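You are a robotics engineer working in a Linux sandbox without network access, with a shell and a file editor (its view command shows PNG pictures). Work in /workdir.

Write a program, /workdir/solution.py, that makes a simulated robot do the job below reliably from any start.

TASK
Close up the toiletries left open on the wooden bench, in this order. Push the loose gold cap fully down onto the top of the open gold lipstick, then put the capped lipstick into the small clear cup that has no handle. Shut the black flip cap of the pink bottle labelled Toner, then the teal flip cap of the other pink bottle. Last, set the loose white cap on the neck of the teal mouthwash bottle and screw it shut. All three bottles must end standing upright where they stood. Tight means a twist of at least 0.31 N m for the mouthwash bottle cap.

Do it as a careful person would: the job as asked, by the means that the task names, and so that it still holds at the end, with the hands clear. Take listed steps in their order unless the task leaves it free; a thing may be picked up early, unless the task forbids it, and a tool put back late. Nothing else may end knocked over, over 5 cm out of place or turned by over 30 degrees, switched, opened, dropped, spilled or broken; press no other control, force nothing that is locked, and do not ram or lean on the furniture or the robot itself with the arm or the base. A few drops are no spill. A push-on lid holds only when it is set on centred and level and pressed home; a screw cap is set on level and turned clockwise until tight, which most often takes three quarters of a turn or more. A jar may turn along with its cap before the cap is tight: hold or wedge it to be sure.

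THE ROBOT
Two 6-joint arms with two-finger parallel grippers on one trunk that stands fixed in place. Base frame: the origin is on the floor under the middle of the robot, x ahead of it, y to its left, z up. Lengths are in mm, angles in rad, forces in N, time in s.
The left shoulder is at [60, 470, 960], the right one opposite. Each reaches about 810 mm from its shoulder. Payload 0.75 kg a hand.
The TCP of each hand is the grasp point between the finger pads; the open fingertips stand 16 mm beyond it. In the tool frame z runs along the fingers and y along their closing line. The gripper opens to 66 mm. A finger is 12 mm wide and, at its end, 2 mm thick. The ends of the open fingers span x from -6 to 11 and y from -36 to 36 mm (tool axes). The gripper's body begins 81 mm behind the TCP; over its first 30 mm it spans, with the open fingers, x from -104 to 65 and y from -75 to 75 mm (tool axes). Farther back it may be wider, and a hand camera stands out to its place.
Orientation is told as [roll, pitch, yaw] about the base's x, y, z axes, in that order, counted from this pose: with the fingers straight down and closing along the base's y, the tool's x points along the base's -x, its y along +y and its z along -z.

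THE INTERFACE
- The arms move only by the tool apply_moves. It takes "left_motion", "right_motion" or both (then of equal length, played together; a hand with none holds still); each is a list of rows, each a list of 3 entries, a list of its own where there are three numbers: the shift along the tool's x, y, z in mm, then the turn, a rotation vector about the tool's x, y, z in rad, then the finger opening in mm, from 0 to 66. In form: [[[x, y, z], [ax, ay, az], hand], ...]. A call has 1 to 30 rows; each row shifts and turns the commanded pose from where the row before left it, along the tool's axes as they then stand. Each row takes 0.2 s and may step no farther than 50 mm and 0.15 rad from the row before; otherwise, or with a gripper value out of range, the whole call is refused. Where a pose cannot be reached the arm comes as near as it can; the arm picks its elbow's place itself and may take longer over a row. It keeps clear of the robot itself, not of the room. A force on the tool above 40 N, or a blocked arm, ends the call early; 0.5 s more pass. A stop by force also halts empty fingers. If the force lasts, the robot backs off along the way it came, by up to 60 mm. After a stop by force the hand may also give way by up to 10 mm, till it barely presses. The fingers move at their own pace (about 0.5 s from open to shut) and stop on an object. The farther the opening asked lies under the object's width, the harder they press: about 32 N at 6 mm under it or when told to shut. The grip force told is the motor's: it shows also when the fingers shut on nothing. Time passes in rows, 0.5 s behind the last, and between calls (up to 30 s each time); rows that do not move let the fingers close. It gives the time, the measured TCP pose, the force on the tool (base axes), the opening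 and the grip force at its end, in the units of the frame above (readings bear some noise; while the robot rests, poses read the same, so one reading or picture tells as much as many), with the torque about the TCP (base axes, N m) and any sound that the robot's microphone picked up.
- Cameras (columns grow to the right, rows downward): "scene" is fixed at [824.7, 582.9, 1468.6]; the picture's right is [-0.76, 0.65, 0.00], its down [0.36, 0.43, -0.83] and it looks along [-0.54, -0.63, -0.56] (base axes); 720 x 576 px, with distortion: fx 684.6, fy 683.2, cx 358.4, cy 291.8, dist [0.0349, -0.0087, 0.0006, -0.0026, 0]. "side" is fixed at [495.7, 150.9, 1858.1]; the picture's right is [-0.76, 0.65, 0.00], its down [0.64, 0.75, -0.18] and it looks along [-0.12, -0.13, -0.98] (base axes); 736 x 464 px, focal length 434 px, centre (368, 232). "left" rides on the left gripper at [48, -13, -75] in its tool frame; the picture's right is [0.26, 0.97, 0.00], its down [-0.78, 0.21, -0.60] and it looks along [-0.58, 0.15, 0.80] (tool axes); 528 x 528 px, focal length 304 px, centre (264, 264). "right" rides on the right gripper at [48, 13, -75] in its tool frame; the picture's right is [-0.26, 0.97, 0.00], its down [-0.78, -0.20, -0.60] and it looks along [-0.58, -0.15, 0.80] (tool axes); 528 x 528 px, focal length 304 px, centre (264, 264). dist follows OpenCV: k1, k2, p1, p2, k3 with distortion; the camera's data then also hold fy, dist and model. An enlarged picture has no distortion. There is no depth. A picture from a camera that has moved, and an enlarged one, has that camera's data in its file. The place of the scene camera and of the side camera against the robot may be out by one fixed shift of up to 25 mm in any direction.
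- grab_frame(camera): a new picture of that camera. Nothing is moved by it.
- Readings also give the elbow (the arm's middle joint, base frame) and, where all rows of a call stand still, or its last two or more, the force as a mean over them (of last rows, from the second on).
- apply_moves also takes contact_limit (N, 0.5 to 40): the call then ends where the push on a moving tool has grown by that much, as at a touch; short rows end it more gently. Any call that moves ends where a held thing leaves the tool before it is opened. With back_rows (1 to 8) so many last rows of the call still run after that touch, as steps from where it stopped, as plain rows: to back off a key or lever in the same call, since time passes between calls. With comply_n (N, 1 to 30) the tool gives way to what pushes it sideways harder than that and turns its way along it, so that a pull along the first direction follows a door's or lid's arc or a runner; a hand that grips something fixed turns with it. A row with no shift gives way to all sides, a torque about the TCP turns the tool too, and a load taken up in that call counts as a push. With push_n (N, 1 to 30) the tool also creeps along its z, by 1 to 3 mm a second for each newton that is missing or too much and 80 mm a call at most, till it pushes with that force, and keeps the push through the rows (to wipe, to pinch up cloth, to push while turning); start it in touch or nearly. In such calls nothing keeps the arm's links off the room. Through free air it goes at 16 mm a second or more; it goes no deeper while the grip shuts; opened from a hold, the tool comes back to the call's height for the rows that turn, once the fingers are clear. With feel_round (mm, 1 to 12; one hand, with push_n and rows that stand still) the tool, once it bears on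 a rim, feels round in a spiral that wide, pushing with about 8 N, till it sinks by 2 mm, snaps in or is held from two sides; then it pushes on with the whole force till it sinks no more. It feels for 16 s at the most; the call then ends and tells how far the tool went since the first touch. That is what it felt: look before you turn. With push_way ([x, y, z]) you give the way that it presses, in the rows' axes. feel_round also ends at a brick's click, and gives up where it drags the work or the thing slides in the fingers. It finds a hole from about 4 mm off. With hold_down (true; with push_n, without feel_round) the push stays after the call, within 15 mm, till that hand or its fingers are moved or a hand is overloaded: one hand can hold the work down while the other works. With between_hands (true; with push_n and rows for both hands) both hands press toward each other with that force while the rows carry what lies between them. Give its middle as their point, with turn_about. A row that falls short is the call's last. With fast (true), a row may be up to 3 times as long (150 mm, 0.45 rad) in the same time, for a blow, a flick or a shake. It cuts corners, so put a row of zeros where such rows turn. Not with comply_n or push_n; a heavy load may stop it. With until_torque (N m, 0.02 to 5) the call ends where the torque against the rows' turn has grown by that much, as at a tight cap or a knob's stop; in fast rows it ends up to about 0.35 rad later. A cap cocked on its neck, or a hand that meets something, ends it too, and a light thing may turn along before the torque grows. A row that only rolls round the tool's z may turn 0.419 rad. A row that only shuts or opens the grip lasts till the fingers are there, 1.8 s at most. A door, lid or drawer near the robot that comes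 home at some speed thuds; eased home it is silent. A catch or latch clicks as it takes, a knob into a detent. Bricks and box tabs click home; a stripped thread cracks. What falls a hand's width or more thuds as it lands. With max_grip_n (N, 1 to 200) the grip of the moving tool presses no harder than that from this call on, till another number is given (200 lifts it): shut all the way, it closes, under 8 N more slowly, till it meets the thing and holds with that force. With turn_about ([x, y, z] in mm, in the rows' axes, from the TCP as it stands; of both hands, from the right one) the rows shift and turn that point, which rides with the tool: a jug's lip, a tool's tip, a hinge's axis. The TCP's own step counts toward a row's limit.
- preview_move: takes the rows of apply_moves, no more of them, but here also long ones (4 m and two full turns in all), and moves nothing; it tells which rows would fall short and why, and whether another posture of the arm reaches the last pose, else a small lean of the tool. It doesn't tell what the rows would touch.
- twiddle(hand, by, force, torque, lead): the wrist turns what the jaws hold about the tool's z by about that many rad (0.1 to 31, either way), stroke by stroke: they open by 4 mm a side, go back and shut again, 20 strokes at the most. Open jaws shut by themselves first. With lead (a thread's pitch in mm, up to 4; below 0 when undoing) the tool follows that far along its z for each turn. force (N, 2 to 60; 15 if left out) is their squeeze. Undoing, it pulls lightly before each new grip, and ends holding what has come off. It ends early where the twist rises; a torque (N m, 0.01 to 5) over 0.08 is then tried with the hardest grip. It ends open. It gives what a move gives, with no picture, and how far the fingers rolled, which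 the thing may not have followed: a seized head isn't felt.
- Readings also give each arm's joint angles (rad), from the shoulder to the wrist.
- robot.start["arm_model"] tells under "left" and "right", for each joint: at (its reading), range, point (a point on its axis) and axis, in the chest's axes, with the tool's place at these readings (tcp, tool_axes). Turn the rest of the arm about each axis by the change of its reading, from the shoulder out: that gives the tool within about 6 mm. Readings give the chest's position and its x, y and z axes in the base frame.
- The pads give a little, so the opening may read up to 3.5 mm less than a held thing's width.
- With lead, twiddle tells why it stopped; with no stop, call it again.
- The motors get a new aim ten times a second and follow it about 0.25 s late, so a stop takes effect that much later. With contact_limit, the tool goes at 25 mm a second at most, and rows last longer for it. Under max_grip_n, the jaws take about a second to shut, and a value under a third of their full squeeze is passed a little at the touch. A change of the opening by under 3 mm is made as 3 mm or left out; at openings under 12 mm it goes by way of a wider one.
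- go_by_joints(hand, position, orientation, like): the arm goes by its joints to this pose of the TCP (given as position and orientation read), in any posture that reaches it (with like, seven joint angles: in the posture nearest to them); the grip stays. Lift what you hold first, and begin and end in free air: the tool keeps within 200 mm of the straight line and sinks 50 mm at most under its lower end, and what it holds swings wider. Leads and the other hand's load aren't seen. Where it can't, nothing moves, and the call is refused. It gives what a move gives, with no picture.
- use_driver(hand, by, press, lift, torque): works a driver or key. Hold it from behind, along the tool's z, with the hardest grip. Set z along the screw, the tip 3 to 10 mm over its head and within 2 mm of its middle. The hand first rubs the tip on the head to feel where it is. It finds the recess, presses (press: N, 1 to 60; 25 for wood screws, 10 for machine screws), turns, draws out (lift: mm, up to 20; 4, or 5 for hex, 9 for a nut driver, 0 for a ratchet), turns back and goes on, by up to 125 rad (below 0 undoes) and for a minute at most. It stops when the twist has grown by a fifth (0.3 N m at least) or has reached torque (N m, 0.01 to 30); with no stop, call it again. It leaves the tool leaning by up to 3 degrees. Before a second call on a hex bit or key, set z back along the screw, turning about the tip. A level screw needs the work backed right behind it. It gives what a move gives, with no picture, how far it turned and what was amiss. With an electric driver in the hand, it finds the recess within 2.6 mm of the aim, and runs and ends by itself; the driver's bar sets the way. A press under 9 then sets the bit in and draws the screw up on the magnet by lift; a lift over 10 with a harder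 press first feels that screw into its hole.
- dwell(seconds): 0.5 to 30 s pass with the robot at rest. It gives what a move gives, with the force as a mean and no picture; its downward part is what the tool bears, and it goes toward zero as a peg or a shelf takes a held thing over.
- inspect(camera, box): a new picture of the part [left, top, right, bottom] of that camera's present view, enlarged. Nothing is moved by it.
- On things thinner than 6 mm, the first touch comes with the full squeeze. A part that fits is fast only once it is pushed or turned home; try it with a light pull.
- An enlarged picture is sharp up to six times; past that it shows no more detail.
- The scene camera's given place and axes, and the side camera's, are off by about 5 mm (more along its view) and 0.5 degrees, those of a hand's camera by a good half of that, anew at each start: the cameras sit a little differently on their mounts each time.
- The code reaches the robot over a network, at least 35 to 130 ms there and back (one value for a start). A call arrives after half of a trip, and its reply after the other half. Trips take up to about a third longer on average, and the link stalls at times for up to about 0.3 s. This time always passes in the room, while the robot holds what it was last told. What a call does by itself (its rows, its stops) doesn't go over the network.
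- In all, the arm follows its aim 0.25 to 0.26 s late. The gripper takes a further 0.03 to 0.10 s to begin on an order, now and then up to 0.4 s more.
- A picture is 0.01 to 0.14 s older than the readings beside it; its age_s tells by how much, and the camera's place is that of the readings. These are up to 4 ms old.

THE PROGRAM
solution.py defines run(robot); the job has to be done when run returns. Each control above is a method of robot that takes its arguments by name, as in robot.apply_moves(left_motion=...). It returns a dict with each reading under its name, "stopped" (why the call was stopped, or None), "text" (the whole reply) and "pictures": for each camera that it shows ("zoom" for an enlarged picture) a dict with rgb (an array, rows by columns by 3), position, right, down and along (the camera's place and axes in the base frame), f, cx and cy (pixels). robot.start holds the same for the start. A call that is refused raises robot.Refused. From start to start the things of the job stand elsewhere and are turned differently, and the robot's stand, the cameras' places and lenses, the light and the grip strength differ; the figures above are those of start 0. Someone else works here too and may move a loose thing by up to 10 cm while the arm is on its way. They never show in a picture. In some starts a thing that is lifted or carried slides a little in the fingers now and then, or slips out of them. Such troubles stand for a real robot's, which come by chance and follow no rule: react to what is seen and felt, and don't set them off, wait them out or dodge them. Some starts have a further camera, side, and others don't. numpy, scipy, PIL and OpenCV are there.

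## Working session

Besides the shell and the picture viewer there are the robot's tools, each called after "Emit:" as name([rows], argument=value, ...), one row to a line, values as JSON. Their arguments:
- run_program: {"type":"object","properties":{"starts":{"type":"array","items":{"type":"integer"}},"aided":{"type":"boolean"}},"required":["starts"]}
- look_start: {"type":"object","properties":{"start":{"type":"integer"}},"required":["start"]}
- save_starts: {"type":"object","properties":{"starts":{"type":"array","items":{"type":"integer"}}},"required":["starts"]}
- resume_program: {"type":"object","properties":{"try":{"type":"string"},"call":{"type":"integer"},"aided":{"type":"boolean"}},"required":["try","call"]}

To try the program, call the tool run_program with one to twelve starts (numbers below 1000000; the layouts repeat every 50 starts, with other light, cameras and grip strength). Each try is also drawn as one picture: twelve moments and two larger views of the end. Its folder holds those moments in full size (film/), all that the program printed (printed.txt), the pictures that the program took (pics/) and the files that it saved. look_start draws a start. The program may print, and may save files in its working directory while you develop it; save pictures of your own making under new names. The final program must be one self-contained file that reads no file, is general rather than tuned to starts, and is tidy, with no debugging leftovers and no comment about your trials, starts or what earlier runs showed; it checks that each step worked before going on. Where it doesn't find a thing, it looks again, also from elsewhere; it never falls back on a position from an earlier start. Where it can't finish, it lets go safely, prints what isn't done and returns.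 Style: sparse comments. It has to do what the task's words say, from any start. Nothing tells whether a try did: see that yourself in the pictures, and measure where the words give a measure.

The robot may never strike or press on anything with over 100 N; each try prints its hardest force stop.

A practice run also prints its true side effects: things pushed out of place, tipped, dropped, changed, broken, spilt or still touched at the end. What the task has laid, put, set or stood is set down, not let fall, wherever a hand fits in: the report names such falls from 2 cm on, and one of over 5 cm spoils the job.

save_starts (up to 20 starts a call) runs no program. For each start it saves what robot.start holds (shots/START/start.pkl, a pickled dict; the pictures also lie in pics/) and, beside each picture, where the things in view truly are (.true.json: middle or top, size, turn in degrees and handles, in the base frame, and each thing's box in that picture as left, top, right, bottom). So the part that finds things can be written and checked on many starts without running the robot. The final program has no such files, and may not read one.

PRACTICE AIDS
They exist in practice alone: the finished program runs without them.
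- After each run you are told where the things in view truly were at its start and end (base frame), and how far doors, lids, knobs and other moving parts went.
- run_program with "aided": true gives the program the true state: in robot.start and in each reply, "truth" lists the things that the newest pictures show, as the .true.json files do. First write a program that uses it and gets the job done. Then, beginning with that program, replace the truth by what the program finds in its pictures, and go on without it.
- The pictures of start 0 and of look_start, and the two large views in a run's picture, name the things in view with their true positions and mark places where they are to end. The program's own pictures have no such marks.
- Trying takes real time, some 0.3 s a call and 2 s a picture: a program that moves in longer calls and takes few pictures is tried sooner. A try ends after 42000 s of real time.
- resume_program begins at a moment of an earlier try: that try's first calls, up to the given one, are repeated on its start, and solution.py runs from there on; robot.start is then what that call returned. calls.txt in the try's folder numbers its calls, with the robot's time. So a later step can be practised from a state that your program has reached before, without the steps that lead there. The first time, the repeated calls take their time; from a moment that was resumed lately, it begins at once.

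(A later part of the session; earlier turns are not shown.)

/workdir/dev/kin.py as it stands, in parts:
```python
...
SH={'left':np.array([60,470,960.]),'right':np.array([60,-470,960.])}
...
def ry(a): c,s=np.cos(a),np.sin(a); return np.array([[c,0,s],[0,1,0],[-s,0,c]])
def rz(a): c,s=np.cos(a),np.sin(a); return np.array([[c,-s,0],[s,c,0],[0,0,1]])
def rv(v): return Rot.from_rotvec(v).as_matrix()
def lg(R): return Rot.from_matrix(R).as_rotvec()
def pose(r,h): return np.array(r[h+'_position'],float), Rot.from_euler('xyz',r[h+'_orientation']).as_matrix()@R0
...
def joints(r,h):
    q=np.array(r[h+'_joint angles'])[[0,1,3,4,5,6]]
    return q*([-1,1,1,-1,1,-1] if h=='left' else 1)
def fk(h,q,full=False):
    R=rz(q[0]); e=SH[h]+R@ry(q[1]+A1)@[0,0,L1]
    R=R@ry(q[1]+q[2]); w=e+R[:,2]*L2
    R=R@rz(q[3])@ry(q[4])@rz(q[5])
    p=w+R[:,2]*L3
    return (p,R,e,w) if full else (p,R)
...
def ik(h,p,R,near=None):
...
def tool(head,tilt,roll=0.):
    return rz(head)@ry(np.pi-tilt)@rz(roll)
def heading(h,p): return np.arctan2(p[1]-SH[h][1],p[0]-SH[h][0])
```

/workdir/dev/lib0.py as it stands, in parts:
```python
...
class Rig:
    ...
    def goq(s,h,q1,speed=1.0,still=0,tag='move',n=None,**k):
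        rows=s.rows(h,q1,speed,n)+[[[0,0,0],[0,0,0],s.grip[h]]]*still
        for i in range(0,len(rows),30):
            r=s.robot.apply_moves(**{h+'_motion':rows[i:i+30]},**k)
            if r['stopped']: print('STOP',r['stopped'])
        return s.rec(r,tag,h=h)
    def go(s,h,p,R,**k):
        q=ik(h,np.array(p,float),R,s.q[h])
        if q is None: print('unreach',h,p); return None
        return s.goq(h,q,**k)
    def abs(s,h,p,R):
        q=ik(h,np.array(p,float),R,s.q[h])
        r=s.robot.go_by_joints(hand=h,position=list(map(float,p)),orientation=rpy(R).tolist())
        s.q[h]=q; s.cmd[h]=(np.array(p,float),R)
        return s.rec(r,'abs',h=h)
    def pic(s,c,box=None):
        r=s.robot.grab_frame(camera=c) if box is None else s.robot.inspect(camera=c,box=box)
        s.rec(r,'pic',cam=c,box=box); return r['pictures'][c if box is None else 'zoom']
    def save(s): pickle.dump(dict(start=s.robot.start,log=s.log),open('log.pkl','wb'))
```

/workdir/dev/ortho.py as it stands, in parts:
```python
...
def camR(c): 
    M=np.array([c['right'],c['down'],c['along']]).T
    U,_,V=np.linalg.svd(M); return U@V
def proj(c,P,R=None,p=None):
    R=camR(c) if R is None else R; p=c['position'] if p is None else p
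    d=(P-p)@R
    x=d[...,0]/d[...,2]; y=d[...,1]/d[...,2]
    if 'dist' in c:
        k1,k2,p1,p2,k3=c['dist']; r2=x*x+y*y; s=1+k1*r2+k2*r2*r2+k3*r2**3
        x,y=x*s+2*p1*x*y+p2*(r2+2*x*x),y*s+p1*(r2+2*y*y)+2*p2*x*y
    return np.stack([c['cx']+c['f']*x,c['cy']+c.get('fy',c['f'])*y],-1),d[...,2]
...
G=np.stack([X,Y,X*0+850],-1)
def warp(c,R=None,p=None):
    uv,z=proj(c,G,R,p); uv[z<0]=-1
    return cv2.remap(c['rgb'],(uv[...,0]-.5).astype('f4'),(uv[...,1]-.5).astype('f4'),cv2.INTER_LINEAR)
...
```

View /tmp/m.png

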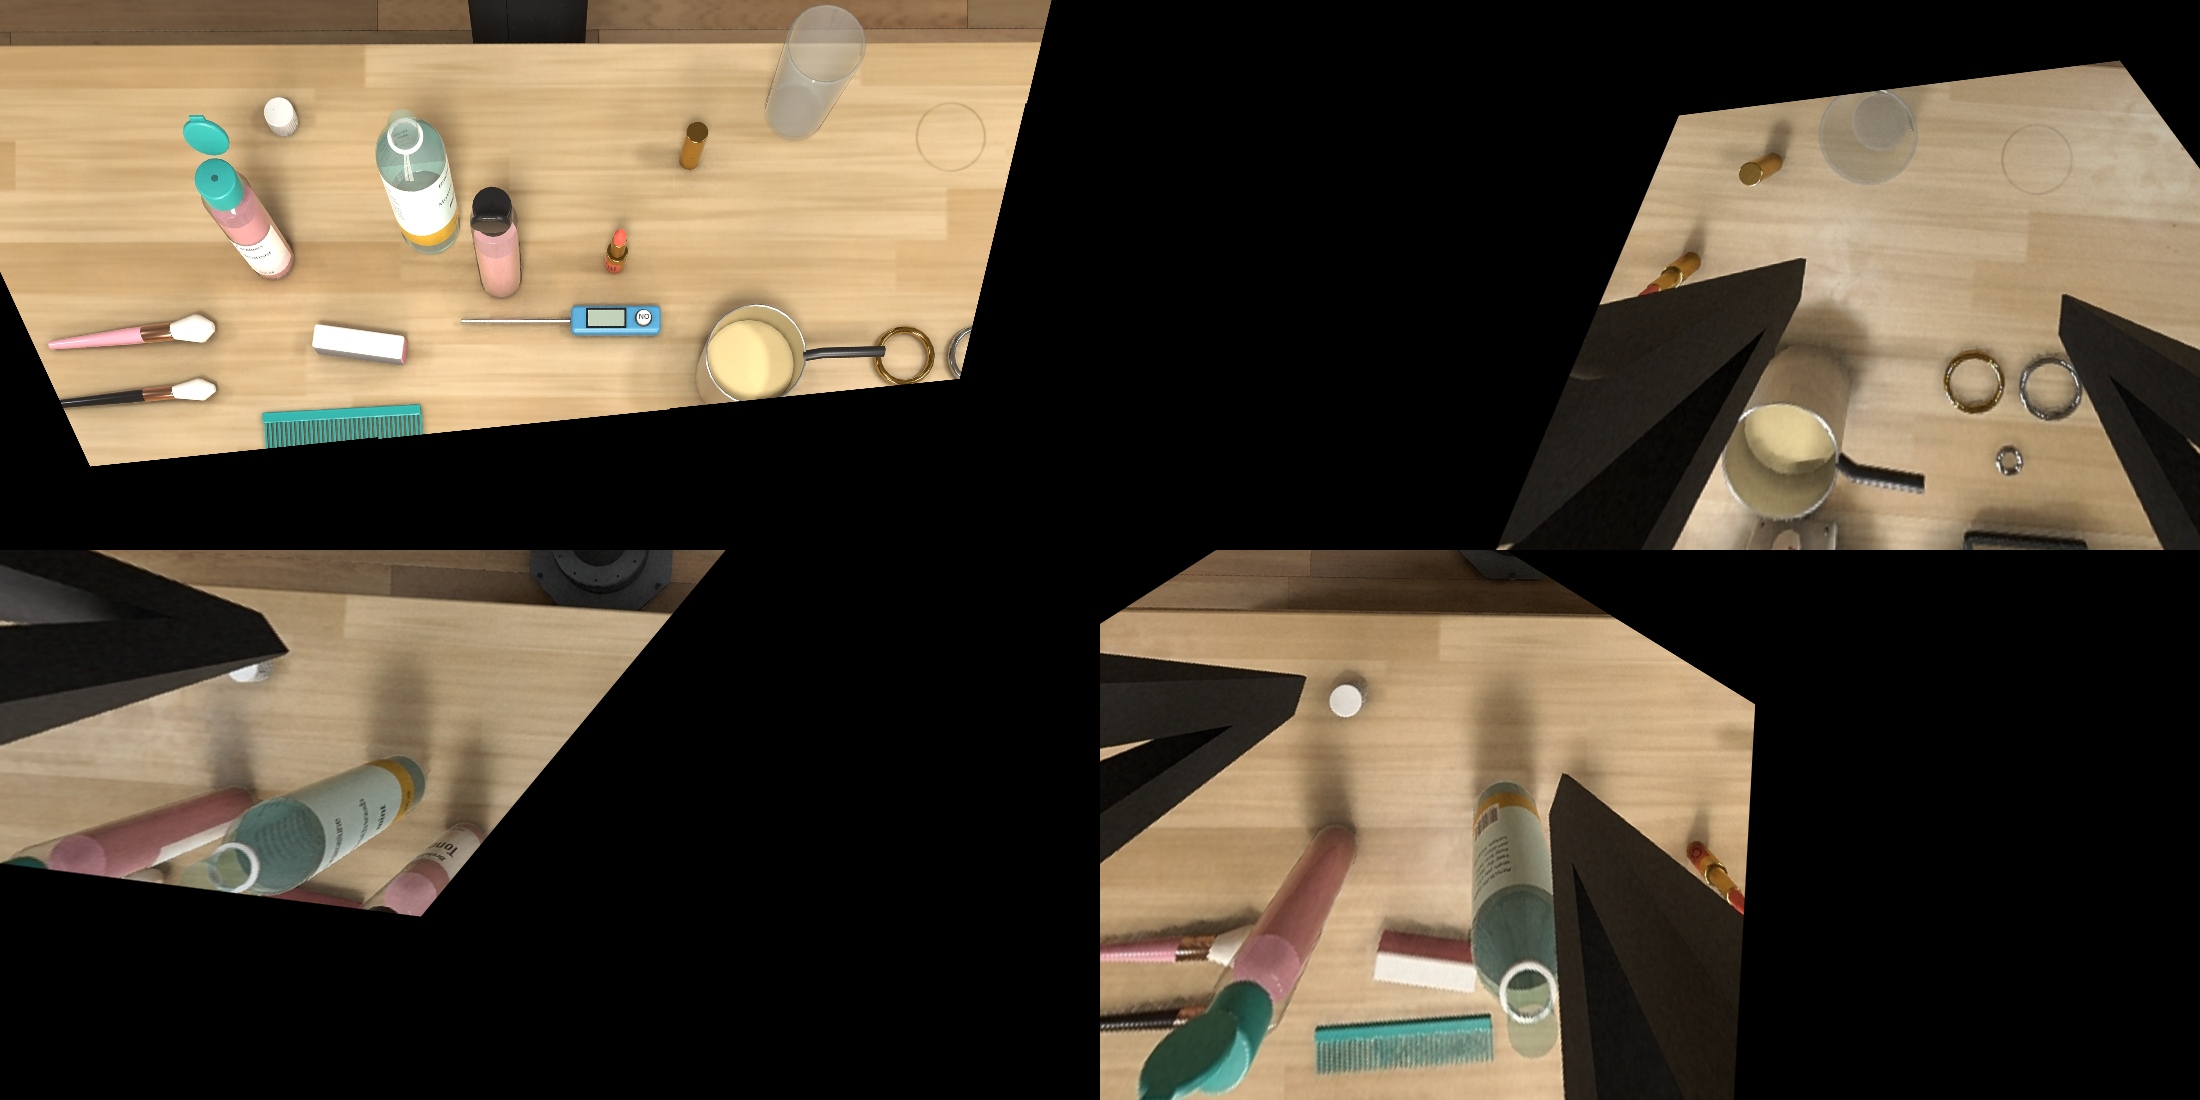

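```bash
cd /workdir; cat > dev/grain.py <<'E'
from ortho import *
import time
from scipy.optimize import least_squares
np.set_printoptions(precision=2,suppress=True,linewidth=200)
def woodmask(rgb):
    f=cv2.GaussianBlur(rgb.astype('f4'),(0,0),1)+1
    a=np.log(f[...,0]/f[...,1]); b=np.log(f[...,1]/f[...,2]); l=np.log(f[...,1])
    ok=(f[...,1]>60)&(a>.05)&(b>.1)
    if ok.sum()<100: return ok
    ma,mb,ml=[np.median(v[ok]) for v in (a,b,l)]
    m=(abs(a-ma)<.1)&(abs(b-mb)<.17)&(abs(l-ml)<.4)&(f.max(2)<254)
    return cv2.erode(m.astype('u1'),np.ones((5,5),'u1'))>0
def band(rgb,m,s1,s2):
    g=np.log(rgb[...,1:].astype('f4').mean(2)+5); w=m.astype('f4')
    B=lambda a,s: cv2.GaussianBlur(a,(0,0),s)
    d=(B(g*w,s1)/(B(w,s1)+1e-4)-B(g*w,s2)/(B(w,s2)+1e-4))*w
    n=np.sqrt(B(d*d,12)/(B(w,12)+1e-4)+.003**2)
    return d/n
def matches(FO,mO,FW,mW,hw,hh,sr):
    out=[]
    for i in range(hh+0,FW.shape[0]-hh,hh):
        for j in range(hw,FW.shape[1]-hw,hw):
            if mW[i-hh:i+hh,j-hw:j+hw].mean()<.6: continue
            i0,j0=max(i-hh-sr,0),max(j-hw-sr,0)
            S=FO[i0:i+hh+sr,j0:j+hw+sr]
            T=FW[i-hh:i+hh,j-hw:j+hw]
            c=cv2.matchTemplate(S,T,cv2.TM_CCORR)/(T*T).sum()
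            a,b=np.unravel_index(c.argmax(),c.shape)
            if c[a,b]>.3: out.append((i,j,a+i0+hh,b+j0+hw,c[a,b]))
    return np.array(out)
def gn(c,R,p,FO,mO,s1,s2,iters):
    gx,gy=np.gradient(FO)
    for it in range(iters):
        w=warp(c,R,p); m=woodmask(w)&mO; FW=band(w,m,s1,s2)
        hx,hy=np.gradient(FW)
        m=cv2.erode(m.astype('u1'),np.ones((3,3),'u1'))>0
        m[1::2]=0; m[:,1::2]=0
        r=(FW-FO)[m]; ax=((gx+hx)/2)[m]; ay=((gy+hy)/2)[m]; D=G[m]-p
        n=np.stack([ax,ay,-(ax*D[:,0]+ay*D[:,1])/D[:,2]],1)
        J=np.hstack([np.cross(D,n),n])
        lc=cv2.GaussianBlur(FW*FO,(0,0),10)[m]
        W=np.clip(lc-.15,0.02,1)/(1+r*r)
        H=J.T@(J*W[:,None]); x=np.linalg.solve(H,J.T@(W*r))*1.3
        R=rv(x[:3])@R; p=p+x[3:]
        if np.abs(x[:3]).max()<2e-4: break
    cc=np.corrcoef(FW[m],FO[m])[0,1]
    return R,p,cc,m.sum()*4,np.sqrt(np.diag(np.linalg.inv(H)))
def solve(c,O,R=None,p=None):
    R=camR(c) if R is None else R; p=c['position'].copy() if p is None else p
    mO=woodmask(O); mO[:50]=0
    w=warp(c,R,p); m=woodmask(w)
    M=matches(band(O,mO,1.2,6),mO,band(w,m,1.2,6),m,36,24,60)
    if len(M)<5: return None
    P=G[M[:,2].astype(int),M[:,3].astype(int)]; Q=G[M[:,0].astype(int),M[:,1].astype(int)]
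    d=(Q-p)@R; d/=np.linalg.norm(d,axis=1)[:,None]
    def res(x,idx):
        D=d[idx]@(rv(x[:3])@R).T; pp=p+x[3:]
        return ((pp+D*((850-pp[2])/D[:,2:]))-P[idx])[:,:2]*[1,.4]
    best=None; rng=np.random.default_rng(0); al=np.arange(len(P))
    for t in range(150):
        idx=rng.choice(len(P),3,replace=False)
        x=least_squares(lambda x:np.r_[res(x,idx).ravel(),x[:3]/.06,x[3:]/[25,25,12]],np.zeros(6),x_scale=[.01]*3+[3]*3,max_nfev=6).x
        sc=np.exp(-(res(x,al)**2).sum(1)/8).sum()
        if best is None or sc>best[0]: best=(sc,x)
    x=least_squares(lambda x:np.r_[res(x,al).ravel(),x[:3]/.06,x[3:]/[25,25,12]],best[1],x_scale=[.01]*3+[3]*3,loss='cauchy',f_scale=1.5).x
    R=rv(x[:3])@R; p=p+x[3:]
    R,p,cc,n,sd=gn(c,R,p,band(O,mO,2,8),mO,2,8,8)
    R,p,cc,n,sd=gn(c,R,p,band(O,mO,1,4),mO,1,4,12)
    return R,p,cc,n,sd,best[0],len(M)
if __name__=='__main__':
    D=pickle.load(open(f'/workdir/runs/{sys.argv[1]}/log.pkl','rb'))
    P=[e for e in D['log'] if e['tag']=='pic']
    O=np.zeros(G.shape,np.uint8)
    for e in P[:9]:
        z=e['r']['pictures']['zoom']; z=dict(z,rgb=cv2.GaussianBlur(z['rgb'],(0,0),.8)); O=np.maximum(O,warp(z))
    out=[]
    for e in P[9:]:
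        h=e['cam']; c=e['r']['pictures'][h]; s=solve(c,O)
        if s is None: print('none'); continue
        R,p,cc,n,sd,sc,nm=s; pt,Rt=pose(e['r'],h); E=R@camR(c).T
        q=joints(e['r'],h)
        dt=p+E@(pt-c['position'])-pt
        print(h[0],'q',q,'cc %.2f n %d in %.0f/%d'%(cc,n,sc,nm),'rot(arm)',np.degrees(rz(q[0]).T@lg(E)),'dtcp',dt,'sd',np.degrees(sd[:3]))
        out.append(dict(h=h,r={k:v for k,v in e['r'].items() if k!='pictures'},c={k:v for k,v in c.items() if k!='rgb'},R=R,p=p,cc=cc,n=n,sd=sd))
    pickle.dump(out,open(f'/workdir/dev/poses_{sys.argv[1]}.pkl','wb'))
E
cd dev; time (python3 grain.py 004_start5 > /tmp/a5 & python3 grain.py 004_start0 > /tmp/a0; wait); cat /tmp/a5; echo; cat /tmp/a0
```

```text
Traceback (most recent call last):
  File "/workdir/dev/grain.py", line 80, in <module>
    R,p,cc,n,sd,sc,nm=s; pt,Rt=pose(e['r'],h); E=R@camR(c).T
                               ~~~~^^^^^^^^^^
  File "/workdir/dev/kin.py", line 11, in pose
    def pose(r,h): return np.array(r[h+'_position'],float), Rot.from_euler('xyz',r[h+'_orientation']).as_matrix()@R0
                                   ~^^^^^^^^^^^^^^^
KeyError: 'left_position'
Traceback (most recent call last):
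  File "/workdir/dev/grain.py", line 80, in <module>
    R,p,cc,n,sd,sc,nm=s; pt,Rt=pose(e['r'],h); E=R@camR(c).T
                               ~~~~^^^^^^^^^^
  File "/workdir/dev/kin.py", line 11, in pose
    def pose(r,h): return np.array(r[h+'_position'],float), Rot.from_euler('xyz',r[h+'_orientation']).as_matrix()@R0
                                   ~^^^^^^^^^^^^^^^
KeyError: 'left_position'

real	0m2.992s
user	0m4.449s
sys	0m0.569s
```

```bash
cd /workdir/dev; python3 - <<'E'
s=open('grain.py').read()
s=s.replace("    P=[e for e in D['log'] if e['tag']=='pic']\n","""    for a,b in zip(D['log'],D['log'][1:]):
        if b['tag']=='pic': b['r']={**a['r'],**b['r']}
    P=[e for e in D['log'] if e['tag']=='pic']
""")
open('grain.py','w').write(s)
E
export OMP_NUM_THREADS=1 OPENBLAS_NUM_THREADS=1; time (python3 grain.py 004_start5 > /tmp/a5 & python3 grain.py 004_start0 > /tmp/a0; wait); cat /tmp/a5; echo; cat /tmp/a0
```

```text
l q [-0.45 -0.    1.39  0.02  1.69 -0.32] cc 0.76 n 93324 in 71/122 rot(arm) [-0.71 -0.13  3.99] dtcp [-11.7   18.06  -3.4 ] sd [0.05 0.06 0.02]
l q [-0.65  0.48  0.64 -0.1   1.71  0.4 ] cc 0.80 n 100588 in 66/146 rot(arm) [-1.59  0.45  3.63] dtcp [-11.88  18.93  -4.24] sd [0.02 0.03 0.01]
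l q [-0.62  0.1   1.26 -0.    1.84 -0.02] cc 0.74 n 126900 in 82/181 rot(arm) [-0.35  0.03  4.02] dtcp [-10.83  18.65  -3.55] sd [0.03 0.03 0.01]
l q [-0.95  0.37  0.74 -0.03  1.87  1.57] cc 0.81 n 76196 in 46/88 rot(arm) [-1.44  0.59  3.83] dtcp [-8.54 20.43 -3.93] sd [0.04 0.09 0.01]
l q [-0.86 -0.07  1.44 -0.09  1.54  0.52] cc 0.75 n 166296 in 84/206 rot(arm) [-1.5   0.44  3.83] dtcp [-9.61 18.35 -3.43] sd [0.01 0.02 0.01]
l q [-0.67 -0.07  1.35 -0.    1.87  0.73] cc 0.74 n 202516 in 113/275 rot(arm) [-0.56  0.15  4.01] dtcp [-10.78  18.16  -3.89] sd [0.01 0.02 0.01]
l q [-1.08  0.38  0.74  0.1   1.63 -0.24] cc 0.73 n 132660 in 74/174 rot(arm) [-1.78 -0.44  3.69] dtcp [-9.29 19.92 -5.17] sd [0.02 0.02 0.01]
l q [-0.77  0.17  1.03 -0.    1.99 -0.33] cc 0.73 n 135456 in 89/194 rot(arm) [-0.26 -0.01  4.  ] dtcp [-10.61  18.73  -4.14] sd [0.03 0.03 0.01]
l q [-0.39  0.11  1.2  -0.06  1.51  0.  ] cc 0.79 n 76396 in 51/99 rot(arm) [-1.64  0.29  3.72] dtcp [-11.65  17.93  -3.49] sd [0.05 0.07 0.02]
l q [-0.85 -0.15  1.54  0.04  1.49 -0.37] cc 0.76 n 137252 in 91/189 rot(arm) [-1.39 -0.18  3.94] dtcp [-9.86 18.24 -3.41] sd [0.02 0.02 0.01]
l q [-0.5   0.08  1.15 -0.01  1.75 -0.01] cc 0.80 n 110836 in 76/156 rot(arm) [-0.96  0.13  3.97] dtcp [-11.52  17.43  -3.54] sd [0.03 0.03 0.01]
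l q [-1.03  0.44  0.72 -0.01  1.9   0.33] cc 0.77 n 157012 in 83/193 rot(arm) [-0.87  0.06  3.94] dtcp [-9.66 20.26 -3.89] sd [0.01 0.02 0.01]
l q [-0.48  0.44  0.68  0.04  1.82  0.1 ] cc 0.81 n 58780 in 42/81 rot(arm) [-1.18 -0.04  3.83] dtcp [-12.36  18.3   -3.57] sd [0.08 0.1  0.03]
l q [-0.68  0.55  0.6  -0.    1.98 -1.09] cc 0.76 n 103768 in 74/136 rot(arm) [-0.15 -0.07  3.93] dtcp [-12.4   19.44  -4.04] sd [0.04 0.05 0.01]
r q [ 0.54 -0.    1.37  0.04  1.58 -0.38] cc 0.78 n 117484 in 73/149 rot(arm) [3.7  1.05 1.09] dtcp [ -8.37  25.22 -11.24] sd [0.02 0.03 0.01]
r q [0.9  0.18 1.13 0.03 1.7  1.2 ] cc 0.84 n 109104 in 69/138 rot(arm) [3.48 0.62 1.23] dtcp [ -6.57  15.95 -11.11] sd [0.03 0.03 0.01]
r q [ 0.6   0.22  1.   -0.02  1.79  0.38] cc 0.86 n 102620 in 75/131 rot(arm) [3.61 0.84 1.49] dtcp [ -7.21  20.31 -12.11] sd [0.03 0.04 0.01]
r q [ 0.52 -0.3   1.58 -0.03  1.6  -0.26] cc 0.79 n 121980 in 60/140 rot(arm) [3.61 1.03 1.3 ] dtcp [ -6.39  26.39 -12.65] sd [0.02 0.03 0.02]
r q [ 0.78 -0.07  1.57 -0.    1.19 -0.13] cc 0.72 n 104900 in 61/134 rot(arm) [3.44 0.92 0.63] dtcp [ -5.91  22.92 -10.31] sd [0.02 0.03 0.02]
r q [ 0.64 -0.04  1.46 -0.01  1.6  -0.04] cc 0.81 n 98796 in 66/129 rot(arm) [3.81 0.93 0.89] dtcp [ -8.01  23.73 -11.72] sd [0.03 0.04 0.02]
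r q [ 1.02  0.17  1.1  -0.02  1.52  0.13] cc 0.78 n 129316 in 105/178 rot(arm) [3.45 0.73 1.38] dtcp [ -6.17  18.91 -10.7 ] sd [0.02 0.03 0.01]
r q [ 0.53  0.19  1.07 -0.05  1.53 -0.61] cc 0.75 n 79092 in 56/103 rot(arm) [3.41 1.22 1.27] dtcp [ -7.77  24.26 -11.97] sd [0.03 0.05 0.02]
r q [ 0.55 -0.33  1.65  0.04  1.63 -0.12] cc 0.80 n 124704 in 68/146 rot(arm) [3.67 0.9  1.28] dtcp [ -6.91  26.4  -12.14] sd [0.02 0.03 0.02]
r q [ 0.87  0.1   1.25  0.01  1.74 -1.22] cc 0.70 n 77076 in 43/122 rot(arm) [2.96 0.7  1.06] dtcp [-16.94  21.97 -13.38] sd [0.03 0.06 0.01]
r q [1.05 0.34 0.92 0.01 1.73 0.24] cc 0.82 n 140592 in 121/188 rot(arm) [3.56 0.69 1.44] dtcp [ -6.92  17.71 -10.47] sd [0.02 0.02 0.01]
r q [ 0.41  0.2   1.11  0.11  1.43 -1.67] cc 0.76 n 155776 in 93/208 rot(arm) [3.16 1.21 1.3 ] dtcp [-10.9   25.53 -11.11] sd [0.01 0.03 0.01]
r q [ 0.96  0.23  1.09  0.    1.77 -0.2 ] cc 0.75 n 164256 in 114/230 rot(arm) [3.78 0.83 1.2 ] dtcp [ -9.32  19.07 -10.65] sd [0.01 0.02 0.01]
r q [ 0.66  0.23  1.07  0.01  1.94 -1.18] cc 0.75 n 153636 in 92/226 rot(arm) [3.8  1.17 1.18] dtcp [-13.58  21.91 -10.8 ] sd [0.01 0.03 0.01]

l q [-0.45 -0.01  1.41  0.02  1.68 -0.32] cc 0.83 n 51472 in 43/81 rot(arm) [1.58 0.47 2.21] dtcp [ 0.79 -5.01 -3.02] sd [0.1  0.12 0.03]
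l q [-0.65  0.48  0.64 -0.11  1.71  0.4 ] cc 0.71 n 112804 in 60/160 rot(arm) [1.3 0.2 2.5] dtcp [-3.41 -2.64 -6.27] sd [0.02 0.03 0.02]
l q [-0.62  0.08  1.27 -0.    1.84 -0.03] cc 0.78 n 107344 in 67/144 rot(arm) [2.1  0.3  2.37] dtcp [ 0.3  -5.55 -4.86] sd [0.04 0.03 0.01]
l q [-0.95  0.37  0.74 -0.02  1.86  1.57] cc 0.79 n 79304 in 54/108 rot(arm) [1.53 0.11 2.73] dtcp [-0.62  0.15 -7.  ] sd [0.03 0.08 0.01]
l q [-0.87 -0.07  1.44 -0.08  1.54  0.52] cc 0.73 n 167844 in 94/218 rot(arm) [1.56 0.38 2.39] dtcp [ 1.27 -3.92 -6.53] sd [0.01 0.02 0.01]
l q [-0.67 -0.07  1.36 -0.    1.87  0.73] cc 0.73 n 184332 in 115/262 rot(arm) [2.08 0.16 2.52] dtcp [-0.54 -6.02 -5.67] sd [0.01 0.02 0.01]
l q [-1.08  0.38  0.74  0.11  1.63 -0.24] cc 0.67 n 134796 in 72/183 rot(arm) [ 1.25 -0.1   2.63] dtcp [ 2.11 -2.26 -9.7 ] sd [0.02 0.03 0.02]
l q [-0.77  0.16  1.04 -0.    1.97 -0.33] cc 0.77 n 115268 in 72/156 rot(arm) [2.07 0.37 2.68] dtcp [ 1.54 -5.86 -6.42] sd [0.04 0.03 0.01]
l q [-0.39  0.11  1.2  -0.07  1.52  0.  ] cc 0.73 n 45832 in 26/68 rot(arm) [1.34 0.09 2.19] dtcp [-3.8  -5.81 -5.06] sd [0.11 0.1  0.05]
l q [-0.84 -0.14  1.54  0.05  1.49 -0.36] cc 0.76 n 122908 in 84/160 rot(arm) [1.34 0.24 2.36] dtcp [ 2.81 -4.97 -4.7 ] sd [0.03 0.02 0.02]
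l q [-0.5   0.08  1.16 -0.01  1.75  0.  ] cc 0.81 n 84948 in 62/127 rot(arm) [1.81 0.11 2.51] dtcp [-2.06 -6.45 -5.07] sd [0.04 0.04 0.02]
l q [-1.02  0.44  0.73 -0.01  1.9   0.33] cc 0.72 n 156180 in 79/203 rot(arm) [1.76 0.29 2.75] dtcp [ 1.69 -2.1  -6.45] sd [0.01 0.02 0.01]
l q [-0.48  0.44  0.68  0.04  1.82  0.1 ] cc 0.74 n 41948 in 26/64 rot(arm) [ 1.42 -0.13  2.44] dtcp [-4.12 -5.15 -4.95] sd [0.13 0.1  0.05]
l q [-0.69  0.55  0.59 -0.    1.99 -1.09] cc 0.79 n 74024 in 52/105 rot(arm) [1.58 0.38 2.57] dtcp [ 0.87 -3.17 -3.85] sd [0.08 0.08 0.02]
r q [ 0.55 -0.01  1.38  0.04  1.58 -0.38] cc 0.63 n 115148 in 66/165 rot(arm) [-2.49 -0.04 -0.9 ] dtcp [  6.75   9.51 -13.36] sd [0.03 0.04 0.02]
r q [0.9  0.19 1.12 0.03 1.71 1.21] cc 0.59 n 108176 in 52/143 rot(arm) [-2.79  0.21 -0.83] dtcp [  6.9    2.45 -13.71] sd [0.03 0.03 0.02]
r q [ 0.61  0.22  1.02 -0.02  1.78  0.39] cc 0.64 n 100864 in 49/138 rot(arm) [-2.54 -0.34 -1.06] dtcp [  4.21   7.74 -13.93] sd [0.04 0.04 0.02]
r q [ 0.52 -0.3   1.59 -0.03  1.59 -0.25] cc 0.62 n 129668 in 57/185 rot(arm) [-2.23 -0.25 -0.87] dtcp [  9.98  10.23 -15.33] sd [0.02 0.04 0.02]
r q [ 0.79 -0.07  1.58 -0.    1.17 -0.12] cc 0.60 n 102368 in 48/134 rot(arm) [-1.99  0.07 -0.17] dtcp [  7.44   4.87 -10.97] sd [0.03 0.02 0.02]
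r q [ 0.63 -0.03  1.46  0.    1.6  -0.04] cc 0.64 n 115988 in 61/167 rot(arm) [-2.52 -0.13 -0.56] dtcp [  8.75   7.48 -12.28] sd [0.02 0.04 0.02]
r q [ 1.02  0.17  1.11 -0.03  1.51  0.14] cc 0.63 n 110836 in 60/153 rot(arm) [-2.24  0.18 -0.85] dtcp [  8.29   2.65 -12.21] sd [0.03 0.03 0.02]
r q [ 0.53  0.19  1.08 -0.05  1.53 -0.61] cc 0.65 n 87096 in 58/123 rot(arm) [-2.11  0.05 -1.2 ] dtcp [  3.72  10.48 -10.21] sd [0.04 0.05 0.03]
r q [ 0.54 -0.33  1.65  0.04  1.63 -0.12] cc 0.62 n 132648 in 66/190 rot(arm) [-2.45 -0.2  -0.85] dtcp [ 10.91   8.81 -16.86] sd [0.02 0.03 0.02]
r q [ 0.86  0.1   1.26  0.01  1.73 -1.23] cc 0.62 n 82228 in 53/114 rot(arm) [-2.56  0.27 -0.72] dtcp [  8.02   8.48 -11.8 ] sd [0.04 0.06 0.01]
r q [1.06 0.34 0.93 0.01 1.73 0.24] cc 0.63 n 101856 in 67/142 rot(arm) [-2.73  0.25 -1.03] dtcp [  8.51   3.07 -12.65] sd [0.03 0.03 0.02]
r q [ 0.4   0.19  1.13  0.11  1.42 -1.68] cc 0.66 n 155504 in 102/231 rot(arm) [-1.67  0.3  -0.78] dtcp [  1.72  11.01 -11.31] sd [0.02 0.03 0.01]
r q [ 0.96  0.23  1.09  0.    1.77 -0.21] cc 0.63 n 126932 in 83/188 rot(arm) [-2.76  0.03 -0.76] dtcp [  8.94   4.19 -12.36] sd [0.03 0.03 0.01]
r q [ 0.66  0.24  1.08  0.01  1.93 -1.19] cc 0.64 n 127972 in 61/186 rot(arm) [-2.73 -0.04 -0.89] dtcp [  5.67  10.27 -12.12] sd [0.02 0.04 0.01]
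real	0m56.175s
user	1m29.754s
sys	0m2.951s
```

```bash
cd /workdir/dev; cat > fitm.py <<'E'
from ortho import *
from scipy.optimize import least_squares
np.set_printoptions(precision=2,suppress=True,linewidth=200)
for run in sys.argv[1:]:
    D=pickle.load(open(f'poses_{run}.pkl','rb'))
    for d in D:
        pt,Rt=pose(d['r'],d['h']); d['q']=ik(d['h'],pt,Rt,joints(d['r'],d['h']))
        d['mp']=Rt.T@(d['c']['position']-pt); d['mR']=Rt.T@camR(d['c'])
    for h in SH: print(h,np.mean([d['mp'] for d in D if d['h']==h],0),np.std([d['mp'] for d in D if d['h']==h],0))
    C=np.array([450,0,850])
    def res(x,prior=True):
        out=[]
        for d in D:
            a=x[7:21] if d['h']=='left' else x[21:35]
            p,R=fk(d['h'],d['q']+np.radians(a[:6]))
            pc=p+R@(d['mp']+a[6:9]); Rc=R@rv(np.radians(a[9:12]))@d['mR']
            W=rv(np.radians(x[3:6])); pc=C+x[:3]+(1+x[6]/100)*W@(pc-C); Rc=W@Rc
            out.append(np.r_[(pc-d['p'])/.6,np.degrees(lg(Rc@d['R'].T))/.12])
        out=np.array(out)
        if not prior: return out*([.6]*3+[.12]*3)
        pa=np.array([1,1,1,3,3,3,3,3,3,.3,.3,.3,1,1])
        return np.r_[out.ravel(),x[:7]/[25,25,10,.5,.5,.5,3],x[7:21]/pa,x[21:]/pa]
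    s=least_squares(res,np.zeros(35),loss='soft_l1'); x=s.x
    print(run,'world',x[:7],'\n L',x[7:19],'\n R',x[21:33]); r=res(x,False); print(r); print('rms',r.std(0))
E
python3 fitm.py 004_start5 004_start0
```

```text
left [ 48.28 -13.   -74.84] [0.26 0.24 0.17]
right [ 47.93  12.69 -75.61] [0.28 0.3  0.17]
004_start5 world [-7.19 20.78 -7.12  0.19  0.15  0.44 -0.5 ] 
 L [-0.06 -0.18 -0.79 -0.43  1.01 -3.72  0.98  0.24  0.97  0.15 -0.26 -0.03] 
 R [-1.27 -0.44 -0.34  3.44  1.78 -1.07 -4.05 -0.19  7.2  -0.29 -0.04 -0.01]
[[ 0.14 -1.02 -0.02  0.08 -0.03  0.06]
 [ 0.81  0.8   0.07 -0.03  0.06 -0.04]
 [-0.33 -0.68  0.2   0.05 -0.04  0.01]
 [-1.02 -0.63 -0.12  0.06 -0.18 -0.02]
 [-0.   -0.01 -0.2  -0.    0.01 -0.03]
 [ 0.03 -0.16  0.32  0.    0.04  0.  ]
 [ 0.38  0.44  0.66 -0.02  0.15 -0.01]
 [-0.42  0.14  0.35  0.02 -0.01 -0.03]
 [-0.14 -0.41 -0.29  0.05 -0.1   0.03]
 [-0.23 -0.21 -0.37  0.01  0.    0.01]
 [-0.26  0.63 -0.38 -0.1  -0.06 -0.05]
 [ 0.47 -0.02  0.04  0.03  0.07 -0.02]
 [-0.06  0.51 -0.61 -0.03 -0.11  0.04]
 [ 1.02 -0.22  0.34  0.03  0.12  0.03]
 [ 0.06 -0.13 -0.07 -0.01 -0.06  0.04]
 [-0.1  -0.13 -0.12  0.05 -0.03 -0.01]
 [ 0.36  0.1   0.14  0.   -0.01 -0.02]
 [-1.18 -0.5  -0.3  -0.05 -0.02 -0.  ]
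 [ 0.1   0.25 -0.34  0.02  0.01 -0.03]
 [ 0.11 -0.28 -0.12  0.01  0.   -0.05]
 [-0.36  1.09  0.11 -0.08  0.   -0.05]
 [ 0.07  0.06 -0.25  0.03 -0.05  0.04]
 [-1.   -0.67 -0.02 -0.05  0.    0.01]
 [ 4.37 -1.22  2.04  0.11  0.84  0.02]
 [ 0.11  0.58  0.2  -0.03  0.05 -0.03]
 [-0.32  0.47  0.16 -0.05 -0.08  0.05]
 [ 0.14  0.78 -0.03 -0.03  0.06 -0.03]
 [ 0.21  0.25  0.02 -0.    0.02  0.04]]
rms [0.95 0.55 0.47 0.05 0.17 0.03]
left [ 47.9  -12.72 -74.69] [0.29 0.2  0.25]
right [ 47.96  12.84 -75.66] [0.31 0.26 0.13]
004_start0 world [ 1.15  7.19  7.98  0.15 -0.61  0.76 -3.21] 
 L [-0.59  0.58  0.25  1.33 -0.34 -1.92 -0.17 -2.83 -3.67 -0.18  0.1   0.  ] 
 R [ 0.67 -0.38  1.9  -2.53 -0.77  1.68  0.48 -1.79  1.24  0.01 -0.15  0.03]
[[-1.44 -1.75 -1.12 -0.03 -0.39  0.1 ]
 [-0.26  0.46  0.37  0.04  0.09  0.16]
 [ 0.16 -0.52 -0.08 -0.11 -0.07 -0.  ]
 [ 0.29  0.23 -0.91 -0.   -0.02 -0.06]
 [-0.01 -0.03  0.36  0.01 -0.07 -0.02]
 [ 0.51 -0.43 -0.13 -0.14 -0.04 -0.07]
 [-0.08  0.98  2.81  0.3   0.17 -0.09]
 [ 0.49  0.32  0.04 -0.11 -0.   -0.13]
 [ 0.35 -0.18  0.66 -0.07  0.12  0.22]
 [-0.25 -0.47 -0.15  0.12 -0.13 -0.08]
 [ 0.82  0.33 -0.13 -0.21  0.13  0.02]
 [-0.27  0.33 -0.29  0.11 -0.1  -0.14]
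 [-0.26 -0.41  0.37  0.06  0.1   0.22]
 [-0.41  0.95 -1.06  0.04 -0.14  0.06]
 [ 0.01 -0.81  0.36  0.14  0.12  0.16]
 [-0.35  0.25  0.61  0.01 -0.02 -0.08]
 [ 1.03 -0.03  2.06 -0.12  0.24 -0.01]
 [ 0.23 -1.06  0.93 -0.01  0.15  0.01]
 [-0.8   1.78 -1.44 -0.01 -0.13 -0.04]
 [-1.24 -0.25 -0.16 -0.08  0.03 -0.04]
 [ 0.34  1.21 -1.08  0.07 -0.17  0.01]
 [ 0.65  0.1  -1.28  0.2  -0.08  0.38]
 [-0.12 -0.62  1.84  0.02  0.23 -0.02]
 [-0.43 -0.92 -1.02  0.07 -0.16 -0.05]
 [ 0.52 -0.35  0.25  0.14 -0.02  0.03]
 [-0.24  3.62 -0.88 -0.05 -0.06  0.02]
 [-0.03  0.64  0.2  -0.03 -0.02 -0.09]
 [ 0.12 -0.22  0.26 -0.08  0.04 -0.  ]]
rms [0.55 0.99 1.   0.11 0.14 0.12]
```

```bash
cd /workdir/dev; cat >> kin.py <<'E'
def jac(h,q):
    R=rz(q[0]); a0=np.array([0,0,1.]); a1=R[:,1]; p,Rt,e,w=fk(h,q,True)
    R=R@ry(q[1]+q[2]); a3=R[:,2]; a4=(R@rz(q[3]))[:,1]
    A=np.array([a0,a1,a1,a3,a4,Rt[:,2]]); O=np.array([SH[h],SH[h],e,w,w,w])
    return np.vstack([np.cross(A,p-O).T,A.T])
E
cat > an2.py <<'E'
from kin import *
import pickle,sys
np.set_printoptions(precision=2,suppress=True,linewidth=200)
for run in sys.argv[1:]:
  D=pickle.load(open(f'/workdir/runs/{run}/log.pkl','rb'))
  for hh in SH:
    E=[];T=[];Gf=[]
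    for e in D['log']:
        if e['tag']=='pic' or e['h']!=hh: continue
        h=e['h']; r=e['r']; p,R=pose(r,h); q=ik(h,p,R,joints(r,h))
        F=np.r_[np.array(r[h+'_contact_force'])/1e3,r[h+'_moment']]
        T.append(jac(h,q).T@F); E.append((q-e['q'][h])*1e3)
        p,R,el,w=fk(h,q,True); u=np.array([np.cos(q[0]),np.sin(q[0]),0])
        Gf.append([(el-SH[h])@u/1e3,(w-el)@u/1e3,(p-w)@u/1e3,1])
    E,T,Gf=map(np.array,(E,T,Gf))
    for j in range(6):
        A=np.c_[T[:,j],Gf]; x=np.linalg.lstsq(A,E[:,j],rcond=None)[0]
        print(run,hh,j,x,'res %.2f'%(A@x-E[:,j]).std(),'tau range',T[:,j].min().round(2),T[:,j].max().round(2))
E
python3 an2.py 004_start0 004_start5
```

```text
004_start0 left 0 [  0.97  24.75  98.1   -5.39 -31.13] res 1.45 tau range -0.71 1.04
004_start0 left 1 [   1.5    19.7   819.16  -73.12 -214.38] res 7.56 tau range -2.96 4.29
004_start0 left 2 [   0.93  -28.94 -241.5    63.81   75.2 ] res 3.65 tau range -6.61 7.49
004_start0 left 3 [   8.    -16.74 -223.88   27.03   65.12] res 2.97 tau range -0.34 0.31
004_start0 left 4 [  0.37  16.93  86.39  34.68 -29.59] res 3.58 tau range -4.33 6.18
004_start0 left 5 [  7.71  39.28 308.35 -44.33 -90.44] res 3.07 tau range -0.08 0.08
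004_start0 right 0 [   2.34  -12.57 -110.17    8.82   32.91] res 1.65 tau range -0.88 0.88
004_start0 right 1 [  0.83 -73.33 122.05 264.71 -28.64] res 10.23 tau range -2.46 3.52
004_start0 right 2 [  1.09  28.72 229.53 -45.82 -59.84] res 2.91 tau range -5.88 6.2
004_start0 right 3 [  1.88   4.65 -34.9   14.19  10.54] res 2.37 tau range -0.44 0.36
004_start0 right 4 [   0.31    0.98 -146.82   84.11   38.51] res 2.81 tau range -4.0 4.38
004_start0 right 5 [  36.07  -28.62 -316.11   15.57   92.79] res 2.94 tau range -0.09 0.1
004_start5 left 0 [  1.4   27.45  70.14  -4.33 -23.54] res 1.79 tau range -0.91 1.19
004_start5 left 1 [   1.51   61.75 1199.35 -176.1  -321.57] res 8.09 tau range -2.27 4.61
004_start5 left 2 [   0.63  -84.76 -746.56  211.15  217.54] res 3.55 tau range -5.8 7.43
004_start5 left 3 [   3.71  -10.18 -110.28   11.21   32.52] res 3.12 tau range -0.36 0.45
004_start5 left 4 [  0.28  30.88 131.56 -16.36 -39.82] res 3.91 tau range -4.09 5.93
004_start5 left 5 [  27.78   58.01  451.85  -72.59 -132.82] res 4.18 tau range -0.1 0.13
004_start5 right 0 [  3.12 -11.02 281.1  -46.73 -78.74] res 2.53 tau range -1.06 1.03
004_start5 right 1 [  -1.71  -38.56 -424.53  325.08  127.46] res 10.18 tau range -1.34 4.14
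004_start5 right 2 [   1.09   24.46 1390.93 -145.71 -396.38] res 4.41 tau range -6.23 5.88
004_start5 right 3 [ -1.69  21.12 -71.53  34.97  18.37] res 3.20 tau range -0.42 0.35
004_start5 right 4 [   0.01   -3.27 -537.52  102.09  154.82] res 4.76 tau range -4.59 4.79
004_start5 right 5 [ 34.65 -10.49 163.72 -85.06 -43.58] res 3.97 tau range -0.09 0.07
```

```bash
cd /workdir; cat > solution.py <<'E'
import sys; sys.path.insert(0,'/workdir/dev')
from lib0 import *
from ortho import proj
def run(robot):
    g=Rig(robot)
    try:
        sc=robot.start['pictures']['scene']
        for h,sg in (('left',1),('right',-1)):
            p=np.array([330,sg*430,1080.]); g.abs(h,p,tool(heading(h,p),0.3))
        for h,sg in (('left',1),('right',-1)):
            p=np.array([400,sg*480,1000.]); g.go(h,p,tool(0,0.1),still=1)
            for o in (66,50,35,21,10,0):
                g.grip[h]=o; g.goq(h,g.q[h],still=4); g.pic(h); g.pic(h,[132,100,396,364])
            g.grip[h]=66
            if h=='right': g.go(h,np.array([330,sg*430,1080.]),tool(0,.3))
        h='left'; g.go(h,[400,400,1080],tool(0,.3))
        for o in (66,0):
          g.grip[h]=o
          for p,R in (([520,200,1040],tool(-.5,np.pi/2)),([520,200,1040],tool(-.5,np.pi/2,np.pi/2)),([520,200,1040],tool(-.5,np.pi/2,-np.pi/2)),([520,200,1040],tool(-.5,np.pi/2,2.9))):
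            R=R@np.eye(3)
            q=ik(h,np.array(p,float),R,np.array([0,0,0,0,.3,0]))
            print(q)
            g.goq(h,q,still=3)
            g.pic('scene'); g.pic('side')
            for c in ('scene','side'):
                cc=robot.start['pictures'][c]
                uv,z=proj(cc,np.array(p)-R[:,2]*90); w=cc['f']*170/z
                H,W=cc['rgb'].shape[:2]
                g.pic(c,[int(max(uv[0]-w,0)),int(max(uv[1]-w,0)),int(min(uv[0]+w,W)),int(min(uv[1]+w,H))])
    finally: g.save()
E
```

```text
(no output)
```

Emit:
run_program(starts=[5])

```text
start 5: the program ran to its end; ended at 86 s after 84 calls; force stops 0; side effects: rinse cup was pushed out of place; picture: runs/005_start5/film.png
truly, at the start (base frame, mm): lipstick middle [525.0, 95.0, 884.0], turned 10.0 degrees; rinsing cup middle [372.0, 276.0, 898.0], turned 11.0 degrees; toner bottle lid middle [563.0, -20.0, 1009.0], turned to 100.0 degrees (shut 0.0, open 150.0); cleanser bottle lid middle [496.0, -250.0, 1016.0], turned to 100.0 degrees (shut 0.0, open 150.0); mouthwash bottle middle [487.0, -91.0, 934.0], turned 172.0 degrees; lipstick cap middle [420.0, 170.0, 873.0], turned 90.0 degrees; mouthwash bottle cap middle [380.0, -240.0, 858.0], turned 90.0 degrees; toner bottle middle [540.0, -20.0, 921.0], turned -90.0 degrees; cleanser bottle middle [520.0, -250.0, 924.0], turned 90.0 degrees; bath thermometer power button middle [585.0, 122.0, 865.0], slid to -0.0 (shut 0.0, open 2.0); bath thermometer middle [585.0, 40.0, 857.0], turned -90.0 degrees
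truly, at the end (base frame, mm): lipstick middle [525.0, 95.0, 884.0], turned 10.0 degrees; rinsing cup middle [366.0, 341.0, 898.0], turned 68.0 degrees; toner bottle lid middle [563.0, -20.0, 1009.0], turned to 100.0 degrees (shut 0.0, open 150.0); cleanser bottle lid middle [496.0, -250.0, 1016.0], turned to 100.0 degrees (shut 0.0, open 150.0); mouthwash bottle middle [487.0, -91.0, 934.0], turned 172.0 degrees; bath thermometer power button middle [585.0, 122.0, 865.0], slid to -0.0 (shut 0.0, open 2.0); lipstick cap middle [425.0, 183.0, 861.0], turned 160.0 degrees; wax pot middle [640.0, 255.0, 890.0], turned -180.0 degrees; bath thermometer middle [585.0, 40.0, 857.0], turned -90.0 degrees; toner bottle middle [540.0, -20.0, 921.0], turned -90.0 degrees; bangle middle [620.0, 385.0, 853.0], turned 90.0 degrees; mouthwash bottle cap middle [380.0, -240.0, 858.0], turned 90.0 degrees; cleanser bottle middle [520.0, -250.0, 924.0], turned 90.0 degrees; bangle middle [620.0, 460.0, 853.0], turned 90.0 degrees; blusher brush middle [600.0, -390.0, 863.0], turned 95.0 degrees; wax heater middle [847.0, 220.0, 897.0], turned -90.0 degrees
truly, parts that move: toner bottle lid turns from 0 (shut) to 150 (open) degrees: 100 at the start, 100 to 100 on the way, 100 at the end; cleanser bottle lid turns from 0 (shut) to 150 (open) degrees: 100 at the start, 100 to 100 on the way, 100 at the end; bath thermometer power button slides from 0 (shut) to 2 (open) mm: -0 at the start, -0 to -0 on the way, -0 at the end
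[-0.54918024  0.18389166  2.13453291 -0.07226668 -0.7489314   0.05297206]
[-0.54918024  0.18389166  2.13453291 -0.07226668 -0.7489314   1.62376839]
[-0.54918024  0.18389166  2.13453291 -0.07226668 -0.7489314  -1.51782426]
[-0.54918024  0.18389166  2.13453291  3.06932597  0.7489314  -0.18862059]
[-0.54918024  0.18389166  2.13453291 -0.07226668 -0.7489314   0.05297206]
[-0.54918024  0.18389166  2.13453291 -0.07226668 -0.7489314   1.62376839]
[-0.54918024  0.18389166  2.13453291 -0.07226668 -0.7489314  -1.51782426]
[-0.54918024  0.18389166  2.13453291  3.06932597  0.7489314  -0.18862059]
```

```bash
cd /workdir; ls runs/005_start5/pics | grep png | tr '\n' ' '; cat > dev/hview.py <<'E'
from ortho import *
D=pickle.load(open('/workdir/runs/005_start5/log.pkl','rb'))
for a,b in zip(D['log'],D['log'][1:]):
    if b['tag']=='pic': b['r']={**a['r'],**b['r']}
P=[e for e in D['log'] if e['tag']=='pic']
ims=[]
for e in P[24:]:
    if e['box'] is None: continue
    c=e['r']['pictures']['zoom']; im=(255*(c['rgb'][:,:,::-1]/255.)**.6).astype('u1')
    im=cv2.resize(im,(int(im.shape[1]*480/im.shape[0]),480)); o=np.zeros((480,480,3),'u1'); x=(im.shape[1]-480)//2; o[:]=im[:,x:x+480]; ims.append(o)
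cv2.imwrite('/tmp/m.png',np.vstack([np.hstack(ims[i:i+4]) for i in range(0,16,4)]))
ims=[]
for e in P[:12]:
    c=list(e['r']['pictures'].values())[0]; im=(255*(c['rgb'][:,:,::-1]/255.)**.6).astype('u1'); ims.append(cv2.resize(im,(400,400)))
cv2.imwrite('/tmp/m2.png',np.vstack([np.hstack(ims[i:i+4]) for i in range(0,12,4)]))
E
cd dev; python3 hview.py
```

```text
000_left.png 000_right.png 000_scene.png 000_side.png 006_left.png 007_zoom.png 009_left.png 010_zoom.png 013_left.png 014_zoom.png 016_left.png 017_zoom.png 019_left.png 020_zoom.png 023_left.png 024_zoom.png 027_right.png 028_zoom.png 031_right.png 032_zoom.png 034_right.png 035_zoom.png 037_right.png 038_zoom.png 041_right.png 042_zoom.png 044_right.png 045_zoom.png 050_scene.png 051_side.png 052_zoom.png 053_zoom.png 055_scene.png 056_side.png 057_zoom.png 058_zoom.png 061_scene.png 062_side.png 063_zoom.png 064_zoom.png 068_scene.png 069_side.png 070_zoom.png 071_zoom.png 074_scene.png 075_side.png 076_zoom.png 077_zoom.png 079_scene.png 080_side.png 081_zoom.png 082_zoom.png 085_scene.png 086_side.png 087_zoom.png 088_zoom.png 092_scene.png 093_side.png 094_zoom.png 095_zoom.png 
```

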